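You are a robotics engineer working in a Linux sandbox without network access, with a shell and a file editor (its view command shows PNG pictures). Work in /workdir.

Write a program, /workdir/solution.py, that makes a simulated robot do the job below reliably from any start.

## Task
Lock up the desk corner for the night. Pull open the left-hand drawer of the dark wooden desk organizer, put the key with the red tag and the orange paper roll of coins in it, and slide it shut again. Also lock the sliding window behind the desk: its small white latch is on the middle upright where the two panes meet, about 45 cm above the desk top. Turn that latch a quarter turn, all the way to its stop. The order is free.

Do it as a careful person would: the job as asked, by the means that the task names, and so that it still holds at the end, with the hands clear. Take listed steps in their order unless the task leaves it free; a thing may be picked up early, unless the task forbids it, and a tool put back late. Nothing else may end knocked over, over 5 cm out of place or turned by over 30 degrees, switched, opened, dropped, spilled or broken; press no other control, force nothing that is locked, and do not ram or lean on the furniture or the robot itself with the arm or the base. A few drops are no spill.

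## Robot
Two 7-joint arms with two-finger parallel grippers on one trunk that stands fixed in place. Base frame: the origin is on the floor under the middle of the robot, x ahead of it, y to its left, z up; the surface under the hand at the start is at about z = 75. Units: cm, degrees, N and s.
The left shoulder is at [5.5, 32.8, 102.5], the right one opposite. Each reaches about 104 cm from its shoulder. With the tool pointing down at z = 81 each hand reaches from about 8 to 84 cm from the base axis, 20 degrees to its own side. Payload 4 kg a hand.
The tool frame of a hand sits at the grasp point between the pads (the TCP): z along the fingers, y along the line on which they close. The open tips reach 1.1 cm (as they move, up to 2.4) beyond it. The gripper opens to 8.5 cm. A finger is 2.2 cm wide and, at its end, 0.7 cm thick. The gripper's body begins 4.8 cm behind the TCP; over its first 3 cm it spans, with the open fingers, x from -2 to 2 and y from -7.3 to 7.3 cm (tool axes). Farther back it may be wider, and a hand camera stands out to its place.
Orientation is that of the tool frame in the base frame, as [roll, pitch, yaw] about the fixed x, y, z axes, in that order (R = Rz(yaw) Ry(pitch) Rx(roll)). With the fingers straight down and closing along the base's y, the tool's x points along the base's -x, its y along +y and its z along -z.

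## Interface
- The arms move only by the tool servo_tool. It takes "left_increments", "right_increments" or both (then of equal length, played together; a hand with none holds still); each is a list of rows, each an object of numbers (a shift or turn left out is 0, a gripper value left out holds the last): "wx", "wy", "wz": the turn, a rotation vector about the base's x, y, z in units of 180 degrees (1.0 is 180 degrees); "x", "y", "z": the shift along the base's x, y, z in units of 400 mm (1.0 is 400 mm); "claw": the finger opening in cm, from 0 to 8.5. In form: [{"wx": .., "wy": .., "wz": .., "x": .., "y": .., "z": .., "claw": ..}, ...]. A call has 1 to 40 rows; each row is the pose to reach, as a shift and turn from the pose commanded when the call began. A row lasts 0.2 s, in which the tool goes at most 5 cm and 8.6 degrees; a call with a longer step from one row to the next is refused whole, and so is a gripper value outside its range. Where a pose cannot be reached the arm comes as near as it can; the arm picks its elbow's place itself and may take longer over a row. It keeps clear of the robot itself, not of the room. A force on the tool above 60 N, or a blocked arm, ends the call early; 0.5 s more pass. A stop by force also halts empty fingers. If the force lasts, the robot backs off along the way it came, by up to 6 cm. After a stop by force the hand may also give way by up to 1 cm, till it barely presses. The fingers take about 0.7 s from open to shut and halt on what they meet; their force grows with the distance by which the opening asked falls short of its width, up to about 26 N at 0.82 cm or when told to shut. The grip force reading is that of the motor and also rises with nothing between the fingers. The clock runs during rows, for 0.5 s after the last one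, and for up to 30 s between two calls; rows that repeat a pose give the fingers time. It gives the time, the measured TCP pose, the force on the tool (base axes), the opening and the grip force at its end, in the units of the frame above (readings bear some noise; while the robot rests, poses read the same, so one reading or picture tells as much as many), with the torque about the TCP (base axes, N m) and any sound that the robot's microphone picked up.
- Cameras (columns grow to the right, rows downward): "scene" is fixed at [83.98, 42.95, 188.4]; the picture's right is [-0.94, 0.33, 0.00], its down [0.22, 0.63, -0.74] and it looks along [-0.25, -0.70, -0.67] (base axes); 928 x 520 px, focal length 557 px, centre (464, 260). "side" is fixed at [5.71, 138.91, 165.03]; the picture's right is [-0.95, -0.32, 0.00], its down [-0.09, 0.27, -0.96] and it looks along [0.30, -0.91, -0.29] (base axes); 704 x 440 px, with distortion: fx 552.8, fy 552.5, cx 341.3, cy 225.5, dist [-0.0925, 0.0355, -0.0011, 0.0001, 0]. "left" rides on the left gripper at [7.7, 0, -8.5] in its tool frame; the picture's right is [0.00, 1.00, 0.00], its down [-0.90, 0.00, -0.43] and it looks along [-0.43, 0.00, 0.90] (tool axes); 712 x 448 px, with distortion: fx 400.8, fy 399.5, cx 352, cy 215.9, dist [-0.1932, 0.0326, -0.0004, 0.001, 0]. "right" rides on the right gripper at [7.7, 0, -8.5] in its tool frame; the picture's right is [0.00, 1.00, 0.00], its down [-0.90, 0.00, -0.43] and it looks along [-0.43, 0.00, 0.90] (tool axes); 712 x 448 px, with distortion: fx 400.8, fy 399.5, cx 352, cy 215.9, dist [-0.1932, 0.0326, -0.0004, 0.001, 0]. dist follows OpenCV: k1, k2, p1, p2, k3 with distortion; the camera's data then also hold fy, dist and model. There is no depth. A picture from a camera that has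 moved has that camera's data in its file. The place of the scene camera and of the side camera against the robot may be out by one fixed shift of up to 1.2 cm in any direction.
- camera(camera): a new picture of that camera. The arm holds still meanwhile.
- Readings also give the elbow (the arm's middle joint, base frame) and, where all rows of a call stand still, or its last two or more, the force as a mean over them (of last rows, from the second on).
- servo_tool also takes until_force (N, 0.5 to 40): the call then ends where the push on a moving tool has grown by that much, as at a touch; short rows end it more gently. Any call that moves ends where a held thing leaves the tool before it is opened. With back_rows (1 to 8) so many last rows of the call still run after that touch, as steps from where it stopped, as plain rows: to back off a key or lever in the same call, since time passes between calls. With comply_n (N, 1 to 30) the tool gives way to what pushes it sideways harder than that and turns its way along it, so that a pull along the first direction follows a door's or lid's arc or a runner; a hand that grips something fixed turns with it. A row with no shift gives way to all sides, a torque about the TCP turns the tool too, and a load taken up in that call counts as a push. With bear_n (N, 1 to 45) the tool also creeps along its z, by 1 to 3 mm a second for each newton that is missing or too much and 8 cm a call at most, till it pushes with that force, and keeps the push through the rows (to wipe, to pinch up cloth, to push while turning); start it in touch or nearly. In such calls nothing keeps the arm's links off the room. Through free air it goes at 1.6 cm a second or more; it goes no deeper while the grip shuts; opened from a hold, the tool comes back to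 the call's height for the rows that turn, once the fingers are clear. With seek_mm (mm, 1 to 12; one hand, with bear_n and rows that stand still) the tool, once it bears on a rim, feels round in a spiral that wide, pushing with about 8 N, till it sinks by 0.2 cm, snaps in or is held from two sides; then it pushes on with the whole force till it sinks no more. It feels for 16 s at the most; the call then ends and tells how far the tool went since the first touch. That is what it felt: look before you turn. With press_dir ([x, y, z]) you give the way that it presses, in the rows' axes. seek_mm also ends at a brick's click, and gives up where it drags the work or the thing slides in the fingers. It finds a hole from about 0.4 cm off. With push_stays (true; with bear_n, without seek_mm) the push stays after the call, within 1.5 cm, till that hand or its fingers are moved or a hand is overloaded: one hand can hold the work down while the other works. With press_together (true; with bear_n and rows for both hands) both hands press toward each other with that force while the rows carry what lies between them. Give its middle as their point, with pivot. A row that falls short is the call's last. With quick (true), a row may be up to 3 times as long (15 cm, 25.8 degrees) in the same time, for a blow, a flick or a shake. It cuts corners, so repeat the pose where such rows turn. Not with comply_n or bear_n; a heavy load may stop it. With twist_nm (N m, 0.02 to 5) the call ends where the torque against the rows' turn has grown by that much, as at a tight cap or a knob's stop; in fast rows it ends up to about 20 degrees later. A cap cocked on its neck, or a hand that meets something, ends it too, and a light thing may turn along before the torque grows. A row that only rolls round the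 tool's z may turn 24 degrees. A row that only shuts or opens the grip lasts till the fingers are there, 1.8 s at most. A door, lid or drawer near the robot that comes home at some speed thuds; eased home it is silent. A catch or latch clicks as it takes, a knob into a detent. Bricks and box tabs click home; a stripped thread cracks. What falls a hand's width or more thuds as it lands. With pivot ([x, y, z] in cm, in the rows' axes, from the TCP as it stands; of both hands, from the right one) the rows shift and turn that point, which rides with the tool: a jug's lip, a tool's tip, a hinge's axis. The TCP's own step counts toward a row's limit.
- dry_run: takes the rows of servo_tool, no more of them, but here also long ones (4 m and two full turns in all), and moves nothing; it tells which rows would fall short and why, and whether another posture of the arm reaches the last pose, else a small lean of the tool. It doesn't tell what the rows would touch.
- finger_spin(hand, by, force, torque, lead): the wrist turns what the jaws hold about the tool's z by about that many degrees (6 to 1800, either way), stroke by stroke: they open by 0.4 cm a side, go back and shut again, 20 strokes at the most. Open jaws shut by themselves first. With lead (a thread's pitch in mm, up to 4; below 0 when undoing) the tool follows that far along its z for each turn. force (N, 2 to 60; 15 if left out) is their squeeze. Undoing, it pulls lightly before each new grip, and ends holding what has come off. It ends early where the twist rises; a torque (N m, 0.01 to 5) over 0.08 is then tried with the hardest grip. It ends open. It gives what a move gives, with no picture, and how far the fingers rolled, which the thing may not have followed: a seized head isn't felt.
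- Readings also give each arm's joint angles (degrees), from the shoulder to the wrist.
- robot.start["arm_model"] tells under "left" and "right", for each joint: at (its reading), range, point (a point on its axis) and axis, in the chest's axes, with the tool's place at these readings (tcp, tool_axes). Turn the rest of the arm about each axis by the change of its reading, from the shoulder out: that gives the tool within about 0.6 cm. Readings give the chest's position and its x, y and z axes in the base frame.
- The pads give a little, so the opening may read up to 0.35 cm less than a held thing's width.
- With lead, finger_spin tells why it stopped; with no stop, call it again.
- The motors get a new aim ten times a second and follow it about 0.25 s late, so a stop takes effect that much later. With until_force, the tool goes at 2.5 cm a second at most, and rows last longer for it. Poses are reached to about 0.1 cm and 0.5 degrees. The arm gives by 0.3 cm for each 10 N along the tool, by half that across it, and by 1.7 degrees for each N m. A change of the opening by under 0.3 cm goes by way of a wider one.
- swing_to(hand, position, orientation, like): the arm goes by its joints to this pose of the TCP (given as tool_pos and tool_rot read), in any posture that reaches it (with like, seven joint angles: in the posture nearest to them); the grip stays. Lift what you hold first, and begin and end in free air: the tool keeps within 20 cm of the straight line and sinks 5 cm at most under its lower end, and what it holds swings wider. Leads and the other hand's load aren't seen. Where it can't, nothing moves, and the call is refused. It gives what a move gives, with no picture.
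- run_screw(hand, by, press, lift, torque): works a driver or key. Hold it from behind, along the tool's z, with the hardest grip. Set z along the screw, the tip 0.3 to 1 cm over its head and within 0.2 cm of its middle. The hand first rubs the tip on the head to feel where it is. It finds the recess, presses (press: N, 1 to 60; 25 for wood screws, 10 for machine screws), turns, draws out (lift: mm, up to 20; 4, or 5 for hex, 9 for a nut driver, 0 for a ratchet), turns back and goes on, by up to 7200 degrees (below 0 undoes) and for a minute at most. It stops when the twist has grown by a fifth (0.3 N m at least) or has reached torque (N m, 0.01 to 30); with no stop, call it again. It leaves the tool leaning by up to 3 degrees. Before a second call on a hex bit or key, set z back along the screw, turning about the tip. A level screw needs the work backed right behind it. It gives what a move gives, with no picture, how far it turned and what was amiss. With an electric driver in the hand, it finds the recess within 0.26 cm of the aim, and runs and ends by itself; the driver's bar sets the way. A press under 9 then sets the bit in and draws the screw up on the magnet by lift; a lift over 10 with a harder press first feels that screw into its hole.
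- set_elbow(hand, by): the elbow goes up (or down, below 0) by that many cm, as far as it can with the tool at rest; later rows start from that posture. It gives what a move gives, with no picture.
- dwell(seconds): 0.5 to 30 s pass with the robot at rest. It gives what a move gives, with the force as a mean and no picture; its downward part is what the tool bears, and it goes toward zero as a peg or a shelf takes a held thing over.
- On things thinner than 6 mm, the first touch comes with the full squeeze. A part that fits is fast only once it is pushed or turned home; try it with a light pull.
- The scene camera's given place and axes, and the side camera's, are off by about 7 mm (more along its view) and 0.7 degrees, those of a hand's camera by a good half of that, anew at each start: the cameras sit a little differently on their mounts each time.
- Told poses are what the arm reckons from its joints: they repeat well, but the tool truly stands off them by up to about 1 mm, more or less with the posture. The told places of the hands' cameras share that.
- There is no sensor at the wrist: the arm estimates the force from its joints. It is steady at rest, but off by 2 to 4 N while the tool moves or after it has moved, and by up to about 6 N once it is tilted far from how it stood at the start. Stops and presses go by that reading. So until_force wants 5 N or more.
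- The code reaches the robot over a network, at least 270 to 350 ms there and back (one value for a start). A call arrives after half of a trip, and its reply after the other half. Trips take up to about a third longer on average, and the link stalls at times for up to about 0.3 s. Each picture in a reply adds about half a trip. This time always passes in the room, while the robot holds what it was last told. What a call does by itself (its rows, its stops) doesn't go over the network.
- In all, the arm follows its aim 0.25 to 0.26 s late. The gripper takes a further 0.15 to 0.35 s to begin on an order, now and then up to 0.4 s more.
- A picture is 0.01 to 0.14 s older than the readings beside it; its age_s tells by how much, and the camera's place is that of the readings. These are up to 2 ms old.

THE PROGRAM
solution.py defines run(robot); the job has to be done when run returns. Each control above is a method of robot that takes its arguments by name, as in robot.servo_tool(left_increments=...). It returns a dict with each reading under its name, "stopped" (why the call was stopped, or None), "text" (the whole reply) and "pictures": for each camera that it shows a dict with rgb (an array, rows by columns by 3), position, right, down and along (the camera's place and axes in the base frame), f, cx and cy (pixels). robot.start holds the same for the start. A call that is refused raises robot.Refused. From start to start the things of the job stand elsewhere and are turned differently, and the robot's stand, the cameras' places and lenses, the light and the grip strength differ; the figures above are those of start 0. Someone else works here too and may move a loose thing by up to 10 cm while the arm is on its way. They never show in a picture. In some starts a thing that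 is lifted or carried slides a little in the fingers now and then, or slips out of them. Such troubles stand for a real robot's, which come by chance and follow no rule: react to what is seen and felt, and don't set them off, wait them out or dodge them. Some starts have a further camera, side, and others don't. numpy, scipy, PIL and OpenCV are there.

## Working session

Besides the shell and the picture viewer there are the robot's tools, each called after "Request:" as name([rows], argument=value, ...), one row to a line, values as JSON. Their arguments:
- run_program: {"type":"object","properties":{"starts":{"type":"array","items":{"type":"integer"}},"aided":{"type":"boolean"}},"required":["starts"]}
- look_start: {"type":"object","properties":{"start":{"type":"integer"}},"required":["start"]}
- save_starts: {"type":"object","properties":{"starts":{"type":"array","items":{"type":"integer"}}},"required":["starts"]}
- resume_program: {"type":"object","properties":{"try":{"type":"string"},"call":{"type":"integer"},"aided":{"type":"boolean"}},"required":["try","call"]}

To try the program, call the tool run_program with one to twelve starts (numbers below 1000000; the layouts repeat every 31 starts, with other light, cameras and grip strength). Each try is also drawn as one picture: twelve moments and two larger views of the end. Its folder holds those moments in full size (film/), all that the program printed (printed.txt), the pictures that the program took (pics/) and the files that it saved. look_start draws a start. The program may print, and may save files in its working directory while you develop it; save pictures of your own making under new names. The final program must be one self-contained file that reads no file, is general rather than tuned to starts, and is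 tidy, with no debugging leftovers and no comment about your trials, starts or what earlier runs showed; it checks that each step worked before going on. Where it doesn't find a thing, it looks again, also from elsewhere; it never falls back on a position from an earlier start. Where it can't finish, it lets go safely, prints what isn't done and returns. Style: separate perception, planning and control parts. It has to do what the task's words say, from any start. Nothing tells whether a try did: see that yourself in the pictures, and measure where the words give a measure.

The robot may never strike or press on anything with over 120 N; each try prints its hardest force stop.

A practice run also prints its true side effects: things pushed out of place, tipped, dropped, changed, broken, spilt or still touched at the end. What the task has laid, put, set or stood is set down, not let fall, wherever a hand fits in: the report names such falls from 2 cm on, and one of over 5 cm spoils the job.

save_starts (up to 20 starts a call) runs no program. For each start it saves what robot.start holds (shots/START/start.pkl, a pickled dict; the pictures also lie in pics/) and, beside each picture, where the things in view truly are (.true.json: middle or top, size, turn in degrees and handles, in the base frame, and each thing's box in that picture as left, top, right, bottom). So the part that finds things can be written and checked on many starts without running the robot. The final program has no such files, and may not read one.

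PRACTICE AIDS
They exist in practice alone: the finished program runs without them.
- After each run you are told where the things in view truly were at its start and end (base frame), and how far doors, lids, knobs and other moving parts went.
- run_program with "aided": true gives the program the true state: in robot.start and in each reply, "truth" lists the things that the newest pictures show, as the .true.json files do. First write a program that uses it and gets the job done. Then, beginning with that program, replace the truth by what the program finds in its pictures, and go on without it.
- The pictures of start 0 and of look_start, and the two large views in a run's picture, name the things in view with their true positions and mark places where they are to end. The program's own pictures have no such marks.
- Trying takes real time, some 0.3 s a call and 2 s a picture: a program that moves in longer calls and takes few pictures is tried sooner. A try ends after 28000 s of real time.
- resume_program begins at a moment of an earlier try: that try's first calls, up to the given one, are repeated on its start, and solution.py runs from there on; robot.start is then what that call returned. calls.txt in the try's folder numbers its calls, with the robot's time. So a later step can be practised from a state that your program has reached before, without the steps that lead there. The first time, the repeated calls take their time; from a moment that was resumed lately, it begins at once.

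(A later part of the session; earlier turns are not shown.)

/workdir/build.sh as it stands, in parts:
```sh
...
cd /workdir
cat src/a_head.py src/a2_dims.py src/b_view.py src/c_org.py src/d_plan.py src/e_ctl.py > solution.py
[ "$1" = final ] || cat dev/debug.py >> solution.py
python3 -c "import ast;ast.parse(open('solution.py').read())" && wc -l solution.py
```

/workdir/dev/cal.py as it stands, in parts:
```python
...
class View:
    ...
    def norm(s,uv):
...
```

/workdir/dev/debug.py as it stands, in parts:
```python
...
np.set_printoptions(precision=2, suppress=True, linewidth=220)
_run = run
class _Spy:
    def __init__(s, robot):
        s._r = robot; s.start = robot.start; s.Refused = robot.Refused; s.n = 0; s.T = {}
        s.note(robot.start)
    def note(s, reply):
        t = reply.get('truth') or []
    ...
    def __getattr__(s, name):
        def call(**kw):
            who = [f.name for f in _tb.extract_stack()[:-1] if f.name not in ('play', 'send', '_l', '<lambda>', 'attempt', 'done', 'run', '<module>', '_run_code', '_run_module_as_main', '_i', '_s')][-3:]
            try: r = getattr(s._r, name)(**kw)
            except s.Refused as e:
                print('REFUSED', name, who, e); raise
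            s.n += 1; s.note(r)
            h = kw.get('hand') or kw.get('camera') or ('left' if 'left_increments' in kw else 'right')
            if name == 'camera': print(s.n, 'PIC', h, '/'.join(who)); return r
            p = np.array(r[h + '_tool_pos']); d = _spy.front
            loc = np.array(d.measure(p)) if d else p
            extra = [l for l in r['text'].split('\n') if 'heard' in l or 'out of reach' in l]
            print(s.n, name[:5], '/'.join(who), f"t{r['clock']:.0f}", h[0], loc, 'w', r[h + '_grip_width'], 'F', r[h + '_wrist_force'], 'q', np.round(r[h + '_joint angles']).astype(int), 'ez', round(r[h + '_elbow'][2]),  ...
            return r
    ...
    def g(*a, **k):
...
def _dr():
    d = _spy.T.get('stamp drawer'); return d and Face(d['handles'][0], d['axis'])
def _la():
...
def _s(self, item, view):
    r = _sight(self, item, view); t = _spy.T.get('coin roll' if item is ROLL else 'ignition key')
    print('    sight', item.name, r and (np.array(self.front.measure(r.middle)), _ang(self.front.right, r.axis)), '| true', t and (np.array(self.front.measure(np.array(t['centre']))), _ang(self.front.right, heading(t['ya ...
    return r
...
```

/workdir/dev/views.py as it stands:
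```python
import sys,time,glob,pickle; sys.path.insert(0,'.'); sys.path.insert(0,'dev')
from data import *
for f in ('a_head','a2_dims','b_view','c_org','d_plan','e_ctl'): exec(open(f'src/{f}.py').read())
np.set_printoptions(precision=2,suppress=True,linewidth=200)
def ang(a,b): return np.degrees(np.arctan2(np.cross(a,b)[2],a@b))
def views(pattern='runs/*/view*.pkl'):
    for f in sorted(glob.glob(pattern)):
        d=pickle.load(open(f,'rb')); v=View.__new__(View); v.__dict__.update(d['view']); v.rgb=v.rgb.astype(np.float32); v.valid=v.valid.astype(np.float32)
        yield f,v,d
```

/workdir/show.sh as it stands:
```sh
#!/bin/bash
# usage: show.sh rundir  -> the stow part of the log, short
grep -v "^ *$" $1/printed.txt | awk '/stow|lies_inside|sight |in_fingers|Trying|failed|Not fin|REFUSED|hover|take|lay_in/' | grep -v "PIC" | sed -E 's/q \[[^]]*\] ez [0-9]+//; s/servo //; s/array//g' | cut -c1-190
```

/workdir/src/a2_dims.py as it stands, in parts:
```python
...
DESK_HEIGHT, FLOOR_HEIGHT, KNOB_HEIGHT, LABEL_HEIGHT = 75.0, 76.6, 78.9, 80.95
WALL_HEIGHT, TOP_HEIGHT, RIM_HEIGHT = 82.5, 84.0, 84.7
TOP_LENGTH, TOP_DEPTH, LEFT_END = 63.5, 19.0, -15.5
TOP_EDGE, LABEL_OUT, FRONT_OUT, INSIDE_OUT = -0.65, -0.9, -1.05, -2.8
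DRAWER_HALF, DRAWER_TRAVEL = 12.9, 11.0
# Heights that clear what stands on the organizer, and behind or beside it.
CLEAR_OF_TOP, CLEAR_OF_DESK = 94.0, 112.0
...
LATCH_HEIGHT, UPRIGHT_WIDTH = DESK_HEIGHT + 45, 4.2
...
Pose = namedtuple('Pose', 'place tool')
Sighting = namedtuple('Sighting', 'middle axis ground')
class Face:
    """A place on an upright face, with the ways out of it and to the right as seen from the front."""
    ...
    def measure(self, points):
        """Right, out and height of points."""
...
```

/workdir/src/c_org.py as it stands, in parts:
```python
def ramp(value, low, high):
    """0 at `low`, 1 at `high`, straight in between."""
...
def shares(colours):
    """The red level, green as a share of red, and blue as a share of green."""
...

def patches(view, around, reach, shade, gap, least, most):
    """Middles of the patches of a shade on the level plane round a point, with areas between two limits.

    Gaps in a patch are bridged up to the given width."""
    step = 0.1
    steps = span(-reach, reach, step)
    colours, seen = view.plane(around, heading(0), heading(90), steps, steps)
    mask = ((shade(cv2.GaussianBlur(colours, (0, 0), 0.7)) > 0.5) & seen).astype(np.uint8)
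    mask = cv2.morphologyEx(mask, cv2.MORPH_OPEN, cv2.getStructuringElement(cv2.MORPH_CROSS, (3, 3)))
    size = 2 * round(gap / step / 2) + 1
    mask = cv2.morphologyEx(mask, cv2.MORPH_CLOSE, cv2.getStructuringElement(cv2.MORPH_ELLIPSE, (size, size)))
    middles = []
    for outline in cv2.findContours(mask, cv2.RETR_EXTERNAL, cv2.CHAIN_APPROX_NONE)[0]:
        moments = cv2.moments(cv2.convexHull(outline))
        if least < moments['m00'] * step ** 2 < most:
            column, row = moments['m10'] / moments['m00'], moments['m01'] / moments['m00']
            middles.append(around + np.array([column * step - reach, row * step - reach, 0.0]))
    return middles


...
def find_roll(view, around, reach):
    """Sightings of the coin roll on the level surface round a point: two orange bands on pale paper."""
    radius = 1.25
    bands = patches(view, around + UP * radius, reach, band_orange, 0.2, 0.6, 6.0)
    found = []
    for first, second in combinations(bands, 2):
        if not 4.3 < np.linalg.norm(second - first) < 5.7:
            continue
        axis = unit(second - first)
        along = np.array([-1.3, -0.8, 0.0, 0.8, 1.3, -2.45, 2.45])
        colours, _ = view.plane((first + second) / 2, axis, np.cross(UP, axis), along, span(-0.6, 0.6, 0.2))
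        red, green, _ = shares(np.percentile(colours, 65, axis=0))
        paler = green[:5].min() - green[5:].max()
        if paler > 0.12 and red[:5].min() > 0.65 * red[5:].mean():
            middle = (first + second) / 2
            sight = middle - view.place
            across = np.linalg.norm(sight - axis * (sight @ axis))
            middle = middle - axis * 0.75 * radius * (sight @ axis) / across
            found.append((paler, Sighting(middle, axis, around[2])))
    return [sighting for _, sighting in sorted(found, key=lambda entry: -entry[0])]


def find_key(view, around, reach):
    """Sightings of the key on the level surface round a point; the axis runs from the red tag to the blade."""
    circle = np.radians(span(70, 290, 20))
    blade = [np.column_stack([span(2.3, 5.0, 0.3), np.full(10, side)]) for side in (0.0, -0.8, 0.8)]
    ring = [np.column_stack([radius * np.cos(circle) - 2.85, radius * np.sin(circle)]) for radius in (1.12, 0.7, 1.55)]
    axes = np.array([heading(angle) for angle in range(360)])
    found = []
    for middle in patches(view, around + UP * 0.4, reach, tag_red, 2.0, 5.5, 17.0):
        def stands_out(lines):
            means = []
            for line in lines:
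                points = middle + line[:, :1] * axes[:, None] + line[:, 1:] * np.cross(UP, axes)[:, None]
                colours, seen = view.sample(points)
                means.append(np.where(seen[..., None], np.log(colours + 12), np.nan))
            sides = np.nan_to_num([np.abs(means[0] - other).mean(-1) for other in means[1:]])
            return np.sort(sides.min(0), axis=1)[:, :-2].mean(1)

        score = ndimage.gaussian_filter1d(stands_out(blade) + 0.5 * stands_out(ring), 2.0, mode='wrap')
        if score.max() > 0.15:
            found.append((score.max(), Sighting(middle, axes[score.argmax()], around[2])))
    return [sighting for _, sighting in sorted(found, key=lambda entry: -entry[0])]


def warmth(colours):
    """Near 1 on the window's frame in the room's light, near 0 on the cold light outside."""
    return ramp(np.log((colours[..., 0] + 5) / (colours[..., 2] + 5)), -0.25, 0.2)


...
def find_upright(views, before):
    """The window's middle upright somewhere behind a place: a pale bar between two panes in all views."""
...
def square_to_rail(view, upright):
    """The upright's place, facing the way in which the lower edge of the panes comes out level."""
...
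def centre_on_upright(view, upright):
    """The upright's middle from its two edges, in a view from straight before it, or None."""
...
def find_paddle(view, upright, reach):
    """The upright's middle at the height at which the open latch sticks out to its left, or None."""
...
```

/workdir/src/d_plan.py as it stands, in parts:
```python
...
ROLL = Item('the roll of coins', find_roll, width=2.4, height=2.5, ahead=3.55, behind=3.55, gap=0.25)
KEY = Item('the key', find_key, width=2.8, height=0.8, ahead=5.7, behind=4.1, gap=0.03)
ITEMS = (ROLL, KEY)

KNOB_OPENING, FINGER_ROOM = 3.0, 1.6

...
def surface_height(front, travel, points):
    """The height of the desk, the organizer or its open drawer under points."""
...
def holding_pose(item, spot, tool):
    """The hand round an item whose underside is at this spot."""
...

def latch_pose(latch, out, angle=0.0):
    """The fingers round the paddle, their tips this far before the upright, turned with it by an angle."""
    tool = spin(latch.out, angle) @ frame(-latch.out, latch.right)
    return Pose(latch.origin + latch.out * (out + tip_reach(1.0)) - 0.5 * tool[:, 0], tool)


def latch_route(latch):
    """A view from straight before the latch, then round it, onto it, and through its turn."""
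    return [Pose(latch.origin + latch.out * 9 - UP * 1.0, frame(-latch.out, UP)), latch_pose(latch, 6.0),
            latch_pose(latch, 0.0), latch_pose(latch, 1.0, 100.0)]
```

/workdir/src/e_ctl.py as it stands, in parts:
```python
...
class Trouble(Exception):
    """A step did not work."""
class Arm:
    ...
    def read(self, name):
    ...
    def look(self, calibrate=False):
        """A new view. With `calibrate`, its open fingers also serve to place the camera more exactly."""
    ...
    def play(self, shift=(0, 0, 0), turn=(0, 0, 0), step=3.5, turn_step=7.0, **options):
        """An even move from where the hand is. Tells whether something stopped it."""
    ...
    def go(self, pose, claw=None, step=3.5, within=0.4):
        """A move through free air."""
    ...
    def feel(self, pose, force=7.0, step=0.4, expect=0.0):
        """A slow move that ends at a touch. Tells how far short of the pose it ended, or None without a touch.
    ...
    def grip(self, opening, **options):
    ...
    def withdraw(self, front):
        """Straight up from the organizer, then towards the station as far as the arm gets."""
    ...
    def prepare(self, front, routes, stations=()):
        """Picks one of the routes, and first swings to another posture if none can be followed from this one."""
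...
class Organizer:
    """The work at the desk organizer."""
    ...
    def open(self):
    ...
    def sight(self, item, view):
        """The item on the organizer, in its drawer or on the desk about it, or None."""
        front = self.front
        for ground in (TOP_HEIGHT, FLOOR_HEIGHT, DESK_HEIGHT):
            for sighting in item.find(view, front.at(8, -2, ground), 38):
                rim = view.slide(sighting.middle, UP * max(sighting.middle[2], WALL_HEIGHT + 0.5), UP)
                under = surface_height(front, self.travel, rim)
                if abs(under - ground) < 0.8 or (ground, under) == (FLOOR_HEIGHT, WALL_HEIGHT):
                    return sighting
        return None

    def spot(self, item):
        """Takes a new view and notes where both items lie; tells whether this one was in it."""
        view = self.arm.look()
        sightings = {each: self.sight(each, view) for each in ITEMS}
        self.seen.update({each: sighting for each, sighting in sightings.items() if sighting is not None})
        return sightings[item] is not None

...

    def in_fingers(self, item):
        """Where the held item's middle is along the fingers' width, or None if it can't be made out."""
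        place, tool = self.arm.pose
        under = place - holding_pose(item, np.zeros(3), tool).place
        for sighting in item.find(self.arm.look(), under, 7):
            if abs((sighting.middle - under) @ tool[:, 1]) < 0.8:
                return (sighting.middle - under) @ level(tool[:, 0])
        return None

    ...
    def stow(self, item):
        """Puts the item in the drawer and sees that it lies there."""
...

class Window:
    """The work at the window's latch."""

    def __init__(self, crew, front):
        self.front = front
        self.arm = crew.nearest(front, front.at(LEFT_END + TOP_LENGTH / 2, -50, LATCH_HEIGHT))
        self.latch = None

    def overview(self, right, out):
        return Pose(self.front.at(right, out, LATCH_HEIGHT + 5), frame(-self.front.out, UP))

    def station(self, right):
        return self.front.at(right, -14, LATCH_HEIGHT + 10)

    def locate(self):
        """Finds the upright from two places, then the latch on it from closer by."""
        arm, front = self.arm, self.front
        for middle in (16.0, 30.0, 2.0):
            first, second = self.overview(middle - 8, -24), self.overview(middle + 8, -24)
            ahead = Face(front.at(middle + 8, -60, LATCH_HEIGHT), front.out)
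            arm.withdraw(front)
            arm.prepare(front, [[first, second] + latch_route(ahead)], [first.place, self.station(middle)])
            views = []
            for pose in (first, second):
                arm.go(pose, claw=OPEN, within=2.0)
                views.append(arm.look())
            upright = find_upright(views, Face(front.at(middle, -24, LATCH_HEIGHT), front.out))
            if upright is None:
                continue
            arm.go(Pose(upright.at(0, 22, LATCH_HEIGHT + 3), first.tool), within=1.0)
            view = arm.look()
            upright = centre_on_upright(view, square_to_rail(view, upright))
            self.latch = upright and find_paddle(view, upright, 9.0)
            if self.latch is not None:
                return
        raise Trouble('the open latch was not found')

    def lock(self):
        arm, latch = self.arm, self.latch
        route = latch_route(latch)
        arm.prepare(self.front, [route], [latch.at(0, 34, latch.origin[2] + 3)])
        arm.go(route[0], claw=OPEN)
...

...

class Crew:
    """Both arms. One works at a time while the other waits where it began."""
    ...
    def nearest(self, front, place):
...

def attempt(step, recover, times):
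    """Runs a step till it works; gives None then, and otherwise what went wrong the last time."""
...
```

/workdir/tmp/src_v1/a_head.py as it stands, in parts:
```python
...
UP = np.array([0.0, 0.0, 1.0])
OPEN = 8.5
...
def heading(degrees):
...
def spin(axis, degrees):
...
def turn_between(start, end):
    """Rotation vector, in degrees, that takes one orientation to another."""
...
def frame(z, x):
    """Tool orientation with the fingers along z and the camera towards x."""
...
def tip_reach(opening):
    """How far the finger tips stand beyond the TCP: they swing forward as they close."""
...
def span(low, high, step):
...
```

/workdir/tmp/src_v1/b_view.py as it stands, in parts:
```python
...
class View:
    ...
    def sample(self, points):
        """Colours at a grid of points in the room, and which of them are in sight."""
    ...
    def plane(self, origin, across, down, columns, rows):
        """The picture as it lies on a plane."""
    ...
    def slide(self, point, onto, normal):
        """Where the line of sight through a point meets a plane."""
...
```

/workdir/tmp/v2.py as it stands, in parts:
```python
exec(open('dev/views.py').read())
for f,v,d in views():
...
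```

```bash
cd /workdir && python3 - <<'EOF'
s=open('src/c_org.py').read()
a=s.index('def patches('); b=s.index('def warmth(')
s=s[:a]+'''def roll_tones(colours, seen):
    """The share of green where a colour may be the roll's pale paper, and where it may be one of its orange bands."""
    red, green, blue = shares(colours)
    paper = seen & (red > 40) & (green < 1.0) & (blue > 0.27) & (blue < 0.95)
    band = seen & (red > 55) & (green > 0.2) & (green < 0.62) & (blue < 0.62)
    return np.where(paper, green, 0.0), np.where(band, green, 1.0)


def fit_roll(view, middle, angle):
    """The middle and heading near these at which the roll's bands fit the picture best, all round its visible side."""
    marks = np.array([-2.95, -1.85, 1.85, 2.95, -2.6, -2.2, 2.2, 2.6])
    around = np.radians(span(-66, 66, 22))[:, None, None]
    grid = np.array(list(product(np.linspace(-1, 1, 9), repeat=3)))
    for reach in (1.6, 0.6, 0.2):
        middles, angles = middle + reach * grid * [1, 1, 0], angle + 12 * reach * grid[:, 2]
        axes = np.array([heading(each) for each in angles])
        sides = np.cross(axes, view.place - middles)
        sides /= np.linalg.norm(sides, axis=1, keepdims=True)
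        lines = middles + ROLL_RADIUS * (np.sin(around) * sides + np.cos(around) * np.cross(sides, axes))
        paper, band = roll_tones(*view.sample(lines.reshape(-1, 1, 3) + marks[:, None] * np.tile(axes, (7, 1))[:, None]))
        score = ramp(paper[:, :4, None] - band[:, None, 4:], 0.0, 0.4).reshape(7, len(grid), -1).mean((0, 2))
        weights = np.exp((score - score.max()) / 0.015)
        middle, angle = np.average(middles, 0, weights), np.average(angles, 0, weights)
    return middle, heading(angle)


def find_roll(view, around, reach):
    """Sightings of the coin roll on the level surface round a point: two orange bands on pale paper."""
    step = 0.2
    steps = span(-reach, reach, step)
    ridge = around + UP * 1.8 * ROLL_RADIUS
    paper, band = roll_tones(*view.plane(ridge, heading(0), heading(90), steps, steps))
    scores = []
    for angle in range(0, 180, 10):
        def at(tones, mark):
            return np.roll(tones, np.round(heading(angle)[1::-1] * mark / step).astype(int), (0, 1))

        darker = np.maximum(at(band, -2.4), at(band, 2.4))
        scores.append(sum(ramp(at(paper, mark) - darker, 0.05, 0.22) for mark in (-3.15, -1.6, -0.8, 0, 0.8, 1.6, 3.15)))
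    scores = ndimage.uniform_filter(np.array(scores) / 7, (1, 3, 3))
    best, found = scores.max(0), []
    while best.max() > 0.74 and len(found) < 4:
        row, column = np.unravel_index(best.argmax(), best.shape)
        middle = view.slide(ridge + np.array([steps[column], steps[row], 0.0]), ridge - UP * 0.3, UP)
        middle, axis = fit_roll(view, middle * [1, 1, 0] + UP * (around[2] + ROLL_RADIUS),
                                10.0 * scores[:, row, column].argmax())
        found.append(Sighting(middle, axis, around[2]))
        best[np.hypot(steps[:, None] - steps[row], steps - steps[column]) < 3.0] = 0.0
    return found


def tag_red(colours):
    red, green, blue = shares(colours)
    lit = ramp(red, 55, 85) * ramp(green, 0.46, 0.36)
    shaded = ramp(red, 22, 34) * ramp(green, 0.33, 0.26)
    return np.maximum(lit, shaded) * ramp(blue, 0.3, 0.45)


def find_tags(view, around, reach):
    """Middles of red frames of the key tag's size round a pale label, on the level plane round a point."""
    step = 0.1
    steps = span(-reach, reach, step)
    colours, seen = view.plane(around, heading(0), heading(90), steps, steps)
    colours = cv2.GaussianBlur(colours, (0, 0), 0.7)
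    mask = ((tag_red(colours) > 0.5) & seen).astype(np.uint8)
    mask = cv2.morphologyEx(mask, cv2.MORPH_OPEN, cv2.getStructuringElement(cv2.MORPH_CROSS, (3, 3)))
    mask = cv2.morphologyEx(mask, cv2.MORPH_CLOSE, cv2.getStructuringElement(cv2.MORPH_ELLIPSE, (21, 21)))
    middles = []
    for outline in cv2.findContours(mask, cv2.RETR_EXTERNAL, cv2.CHAIN_APPROX_NONE)[0]:
        moments = cv2.moments(cv2.convexHull(outline))
        if 5.5 < moments['m00'] * step ** 2 < 17.0:
            column, row = moments['m10'] / moments['m00'], moments['m01'] / moments['m00']
            label = cv2.getRectSubPix(shares(colours)[1], (11, 11), (column, row))
            if np.median(label) > 0.5:
                middles.append(around + np.array([column * step - reach, row * step - reach, 0.0]))
    return middles


'''+s[s.index('def find_key('):]
s=s.replace("for middle in patches(view, around + UP * 0.4, reach, tag_red, 2.0, 5.5, 17.0):","for middle in find_tags(view, around + UP * 0.4, reach):")
open('src/c_org.py','w').write(s)
s=open('src/a2_dims.py').read()
s=s.replace("# Heights that clear","ROLL_RADIUS = 1.22\n# Heights that clear")
open('src/a2_dims.py','w').write(s)
s=open('src/e_ctl.py').read()
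a=s.index("        front = self.front\n        for ground in (TOP"); b=s.index("    def spot(self")
s=s[:a]+'''        front, travel = self.front, self.travel
        for ground in (TOP_HEIGHT, FLOOR_HEIGHT, DESK_HEIGHT):
            for sighting in item.find(view, front.at(8, -2, ground), 38):
                right, out, height = front.measure(sighting.middle)
                passed = surface_height(front, travel, view.slide(sighting.middle, UP * max(height, WALL_HEIGHT), UP))
                if ground == FLOOR_HEIGHT:
                    fits = abs(right) < DRAWER_HALF and out < travel + INSIDE_OUT and passed < TOP_HEIGHT
                else:
                    fits = abs(passed - ground) < 0.8
                if fits:
                    return sighting
        return None

'''+s[b:]
open('src/e_ctl.py','w').write(s)
EOF
cat > dev/t_views.py <<'EOF'
exec(open('dev/views.py').read())
class O(Organizer):
    def __init__(s,F): s.front=F; s.travel=10.9
pat=sys.argv[1] if len(sys.argv)>1 else 'runs/*/view*.pkl'
for f,v,d in views(pat):
    if not ({'spot','in_fingers'}&set(d['who'])): continue
    T=d['truth']; dr=T['stamp drawer']; F=Face(np.array(dr['handles'][0])-dr['now']*np.array(dr['axis']),dr['axis']); o=O(F)
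    line=f"{f[5:8]} {f.split('/')[1][9:]:>3} {f[-7:-4]} {d['who'][-1][:4]}"; t0=time.time()
    for item,name in ((ROLL,'coin roll'),(KEY,'ignition key')):
        t=T[name]; a=heading(t['yaw']-(90 if item is KEY else 0)); c=np.array(t['centre'])-(0.75*a if item is KEY else 0)
        vis=all(v.sample(np.array([[c+k*a]]))[1][0,0] for k in (-2.8,0,2.8))
        if d['who'][-1]=='spot': g=o.sight(item,v)
        else:
            p,R=d['pose']
            if np.linalg.norm(c-p)>3.5: continue
            under=p-holding_pose(item,np.zeros(3),R).place; gs=item.find(v,under,7); g=gs[0] if gs else None
        if g is None: line+=f" | {name[:4]} z{c[2]:.0f} {'MISSED' if vis else '-':22}"
        else:
            e=g.middle-c; da=ang(a,g.axis); da=(da+90)%180-90 if item is ROLL else da
            line+=f" | {name[:4]} z{c[2]:.0f} {e@a:5.2f} {e@np.cross(UP,a):5.2f} {da:5.1f} {'BAD ' if np.linalg.norm(e)>1 or abs(da)>10 else '    '}"
    print(line,f'[{time.time()-t0:.1f}]')
EOF
python3 dev/t_views.py
```

```text
017   2 019 spot | coin z85 -0.26 -0.08  -0.7      | igni z84  0.19 -0.11  -0.0      [0.2]
017   2 021 spot | coin z85 -0.22  0.10  -0.8      | igni z84 -                      [0.3]
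017   2 026 in_f | coin z85 -0.38  0.10  -0.2      [0.0]
017   2 028 in_f | coin z86 -0.37  0.04  -0.5      [0.0]
017   2 036 spot | coin z78 -0.24 -0.01  -0.0      | igni z84  0.20 -0.16  -0.0      [0.2]
017   2 038 spot | coin z78 -                      | igni z84  0.15 -0.08  -0.0      [0.2]
017   2 040 spot | coin z78 -0.19  0.02  -0.3      | igni z84 -                      [0.3]
017   2 042 spot | coin z78 -0.06  0.13  -0.7      | igni z84  0.15 -0.04   1.0      [0.2]
017   2 044 spot | coin z78 -0.27  0.12   0.1      | igni z84  0.12 -0.20  -0.0      [0.2]
017   2 046 spot | coin z78 -0.24  0.03  -0.2      | igni z84  0.15 -0.14  -0.0      [0.2]
017   2 048 spot | coin z78 -                      | igni z84  0.04  0.10  -0.0      [0.2]
017   2 053 in_f | igni z84 -0.07  0.12   0.0      [0.0]
017   2 055 in_f | igni z85 -0.06  0.07  -1.0      [0.0]
017   2 063 spot | coin z78 -0.24  0.03   0.3      | igni z77  0.33 -0.06  -1.0      [0.3]
017   5 019 spot | coin z85  0.24  0.22   0.4      | igni z84 -0.22 -0.18   1.0      [0.2]
017   5 021 spot | coin z85  0.26  0.13   0.6      | igni z84 -                      [0.3]
017   5 026 in_f | coin z85  0.31  0.28   1.1      [0.0]
017   5 028 in_f | coin z86  0.32  0.15   0.3      [0.0]
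017   5 036 spot | coin z78  0.16 -0.15   0.7      | igni z84 -0.20 -0.18   1.0      [0.2]
017   5 038 spot | coin z78 -                      | igni z84 -0.14 -0.19   1.0      [0.3]
017   5 040 spot | coin z78  0.13 -0.11   0.7      | igni z84 -                      [0.3]
017   5 042 spot | coin z78 -                      | igni z84 -0.29 -0.28   1.0      [0.3]
017   5 044 spot | coin z78 -                      | igni z84 -0.07 -0.16   1.0      [0.2]
017   5 046 spot | coin z78  0.27 -0.25   0.5      | igni z84 -0.35 -0.33   1.0      [0.3]
017   5 049 spot | coin z78  0.16 -0.14   0.7      | igni z84 -0.21 -0.20   1.0      [0.2]
017   5 051 spot | coin z78 -                      | igni z84 -0.16 -0.22   1.0      [0.2]
017   5 053 spot | coin z78  0.10 -0.10   0.7      | igni z84 -                      [0.3]
017   5 055 spot | coin z78 -                      | igni z84 -0.28 -0.22   1.0      [0.2]
017   5 057 spot | coin z78 -                      | igni z84 -0.09 -0.16   1.0      [0.2]
017   5 059 spot | coin z78  0.23 -0.27   0.4      | igni z84 -0.36 -0.29   1.0      [0.2]
017   5 062 spot | coin z78  0.17 -0.14   0.6      | igni z84 -0.20 -0.20   1.0      [0.2]
017   5 064 spot | coin z78 -                      | igni z84  0.00 -0.09   1.0      [0.2]
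017   5 069 in_f | igni z84 -0.00 -0.11  -0.0      [0.0]
017   5 071 in_f | igni z85  0.01 -0.13   1.0      [0.0]
017   5 079 spot | coin z78  0.10 -0.15   0.6      | igni z77  0.36 -0.13  -1.0      [0.3]
017   6 019 spot | coin z85  0.13 -0.47   0.2      | igni z84  0.03 -0.44   1.0      [0.2]
017   6 021 spot | coin z85 -0.24 -0.19   0.0      | igni z84 -                      [0.3]
017   6 026 in_f | coin z85 -0.25 -0.17   0.1      [0.0]
017   6 028 in_f | coin z86 -0.30 -0.12  -0.1      [0.0]
017   6 036 spot | coin z78 -0.43  0.06  -0.4      | igni z84  0.04 -0.43   1.0      [0.2]
017   6 038 spot | coin z78 -0.43  0.08  -0.2      | igni z84  0.05 -0.41   1.0      [0.2]
017   6 040 spot | coin z78 MISSED                 | igni z84  0.05 -0.14   1.0      [0.2]
017   6 045 in_f | igni z84  0.02 -0.11   1.0      [0.0]
017   6 047 in_f | igni z85 -0.01 -0.05  -0.0      [0.0]
017   6 055 spot | coin z78 -0.47  0.06   0.4      | igni z77 -0.24 -0.01  -1.0      [0.3]
017   7 019 spot | coin z85 -0.22  0.11   0.2      | igni z84 -0.01 -0.16  -1.0      [0.2]
017   7 021 spot | coin z85 -0.14  0.15  -0.2      | igni z84  0.04  0.10  -0.0      [0.2]
017   7 026 in_f | coin z85 -0.21  0.07  -0.4      [0.0]
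017   7 028 in_f | coin z86 -0.21  0.22  -0.7      [0.0]
017   7 036 spot | coin z78 -0.10  0.18  -0.1      | igni z84 -0.02 -0.14  -1.0      [0.2]
017   7 038 spot | coin z78 -0.07  0.24  -0.2      | igni z84 -0.00 -0.07  -1.0      [0.2]
017   7 040 spot | coin z78 -                      | igni z84 -0.18 -0.00  -0.0      [0.3]
017   7 042 spot | coin z78 MISSED                 | igni z84  0.12  0.20  -0.0      [0.3]
017   7 047 in_f | igni z84  0.00  0.15  -1.0      [0.0]
017   7 049 in_f | igni z85  0.01  0.15  -1.0      [0.0]
017   7 057 spot | coin z78 -0.13  0.19  -0.2      | igni z77  0.09  0.29   1.0      [0.3]
```

```bash
cd /workdir && python3 - <<'EOF'
s=open('src/e_ctl.py').read()
a=s.index('class Window:'); b=s.index('class Crew:')
s=s[:a]+'''class Window:
    """The work at the window's latch."""

    def __init__(self, crew, front):
        self.front = front
        self.arm = crew.nearest(front, front.at(LEFT_END + TOP_LENGTH / 2, -50, LATCH_HEIGHT))
        self.latch = None
        self.turned = 0.0

    def locate(self):
        """Finds the upright from two places, then the open latch on it from closer by."""
        arm, front = self.arm, self.front
        for middle in (16.0, 30.0, 2.0):
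            poses = [Pose(front.at(middle + side, -24, LATCH_HEIGHT + 5), frame(-front.out, UP)) for side in (-8, 8)]
            ahead = Face(front.at(middle + 8, -60, LATCH_HEIGHT), front.out)
            arm.withdraw(front)
            arm.prepare(front, [poses + latch_route(ahead)], [poses[0].place, front.at(middle, -14, LATCH_HEIGHT + 10)])
            views = []
            for pose in poses:
                arm.go(pose, claw=OPEN, within=2.0)
                views.append(arm.look())
            upright = find_upright(views, Face(front.at(middle, -24, LATCH_HEIGHT), front.out))
            if upright is None:
                continue
            arm.go(Pose(upright.at(0, 22, LATCH_HEIGHT + 3), poses[0].tool), within=1.0)
            view = arm.look()
            upright = centre_on_upright(view, square_to_rail(view, upright))
            self.latch = upright and find_paddle(view, upright, 9.0)
            if self.latch is not None:
                return
        raise Trouble('the open latch was not found')

    def aim(self, viewing):
        """Places the open latch exactly: the upright from straight before it, the paddle from between the fingers."""
        arm = self.arm
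        arm.go(viewing, claw=OPEN)
        upright = centre_on_upright(arm.look(), self.latch) or self.latch
        arm.go(latch_pose(upright, 6.0), claw=KNOB_OPENING, step=2.0, within=0.15)
        self.latch = find_paddle(arm.look(), upright, 1.5)
        if self.latch is None:
            raise Trouble('the latch is not to be seen')

    def take_paddle(self):
        """Feels for the upright with the fingers round the paddle, and grips the paddle just before it."""
        arm, latch = self.arm, self.latch
        arm.go(latch_pose(latch, 4.0, self.turned), claw=KNOB_OPENING, step=1.0, within=0.12)
        short = arm.feel(latch_pose(latch, -1.5, self.turned), force=6, step=0.2, expect=2.2)
        if short is None or short > 2.9:
            raise Trouble('the fingers did not get round the latch')
        arm.play(latch.out * 1.1, step=0.6)
        arm.grip(0.0, comply_n=6)
        if not 0.6 < arm.opening < 1.5:
            raise Trouble('the fingers missed the latch')

    def turn(self):
        """Turns the paddle downwards till its stop begins to prise the fingers apart."""
        arm, out, width = self.arm, self.latch.out, self.arm.opening
        for _ in range(16):
            before, angle = arm.pose.tool, np.clip(84 - self.turned, 2.5, 21)
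            arm.play(turn=out * angle, turn_step=3.6, pivot=(PADDLE_GRIP * before[:, 0]).tolist())
            if arm.opening < width / 2:
                raise Trouble('the latch slipped out of the fingers')
            self.turned += turn_between(before, arm.pose.tool) @ out
            if self.turned > 86 and arm.opening > width + 0.12:
                return
            if self.turned > 106 or arm.opening > width + 0.4:
                break
        self.turned = min(self.turned, 80.0)
        raise Trouble('the latch did not reach its stop')

    def lock(self):
        arm = self.arm
        if self.turned < 8:
            self.locate()
        viewing = arm.prepare(self.front, [latch_route(self.latch, self.turned)],
                              [self.latch.at(0, 34, LATCH_HEIGHT + 5)])[0]
        if self.turned < 8:
            self.turned = 0.0
            self.aim(viewing)
        self.take_paddle()
        self.turn()
        self.let_go()
        arm.go(viewing, claw=OPEN, within=1.0)
        if find_paddle(arm.look(), self.latch, 1.5) is not None:
            self.turned = 0.0
            raise Trouble('the latch is still open')
        arm.play(self.latch.out * 14 + UP * 4)

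    def let_go(self):
        """Opens the fingers and draws them back from the window."""
        arm = self.arm
        arm.grip(max(arm.opening, KNOB_OPENING))
        if self.latch is not None:
            arm.play(self.latch.out * max(9.0 - self.latch.measure(arm.pose.place)[1], 0.0), step=1.0)


'''+s[b:]
a=s.index('def attempt(')
s=s[:a]+'''class Checklist:
    """Runs the job's steps and keeps what is left undone."""

    def __init__(self):
        self.undone = {}

    def attempt(self, step, recover, times, otherwise):
        """Runs a step till it works, with `recover` after each failure. Tells whether it worked."""
        for _ in range(times):
            try:
                step()
                self.undone.pop(otherwise, None)
                return True
            except Trouble as trouble:
                self.undone[otherwise] = trouble
                print(f'A step failed: {trouble}.')
            try:
                recover()
            except Trouble as trouble:
                print(f'The hand did not get clear: {trouble}.')
                break
        return False

    def report(self):
        for what, why in self.undone.items():
            print(f'Not finished: {what} ({why}).')
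        if not self.undone:
            print('The key and the coins are in the shut drawer, and the window is locked.')


def run(robot):
    crew, organizer, checklist = Crew(robot), Organizer(robot), Checklist()
    if checklist.attempt(lambda: organizer.locate(crew), lambda: None, 2, 'nothing is done'):
        if checklist.attempt(organizer.open, organizer.let_go, 3, 'nothing is put in the drawer'):
            waiting = ITEMS
            for _ in range(2):
                waiting = [item for item in waiting if not checklist.attempt(
                    lambda: organizer.stow(item), organizer.let_go, 1, f'{item.name} is not in the drawer')]
        if organizer.travel > 0.25:
            checklist.attempt(organizer.shut, organizer.let_go, 3, 'the drawer is not shut')
        window = Window(crew, organizer.front)
        checklist.attempt(window.lock, window.let_go, 4, 'the window is not locked')
    checklist.report()
'''
open('src/e_ctl.py','w').write(s)
s=open('src/d_plan.py').read()
a=s.index('def latch_pose')
s=s[:a]+'''def latch_pose(latch, out, angle=0.0):
    """The fingers round the paddle, their tips this far before the upright, turned with it by an angle."""
    tool = spin(latch.out, angle) @ frame(-latch.out, latch.right)
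    return Pose(latch.origin + latch.out * (out + tip_reach(1.0)) - PADDLE_GRIP * tool[:, 0], tool)


def latch_route(latch, turned=0.0):
    """A view from straight before the latch, then round it, onto it, and through the rest of its turn."""
    return [Pose(latch.origin + latch.out * 9 - UP * 1.0, frame(-latch.out, UP)), latch_pose(latch, 6.0, turned),
            latch_pose(latch, 0.0, turned), latch_pose(latch, 1.0, 100.0)]
'''
s=s.replace("KNOB_OPENING, FINGER_ROOM = 3.0, 1.6","# The opening for the knob and the latch, the room left round an item, and how far from its pivot the latch is held.\nKNOB_OPENING, FINGER_ROOM, PADDLE_GRIP = 3.0, 1.6, 0.5")
open('src/d_plan.py','w').write(s)
s=open('dev/debug.py').read()
s=s.replace("_run = run\n","""_run = run
_print = print
def print(*a, **k):
    with open('log.txt', 'a') as f: _print(*a, file=f)
    if isinstance(a[0], str) and not a[0].startswith('   '): _print(*a)
""").replace("'attempt', 'done', ","'attempt', ")
open('dev/debug.py','w').write(s)
EOF
sed -i 's/printed.txt/log.txt/' show.sh; ./build.sh
```

```text
1390 solution.py
```

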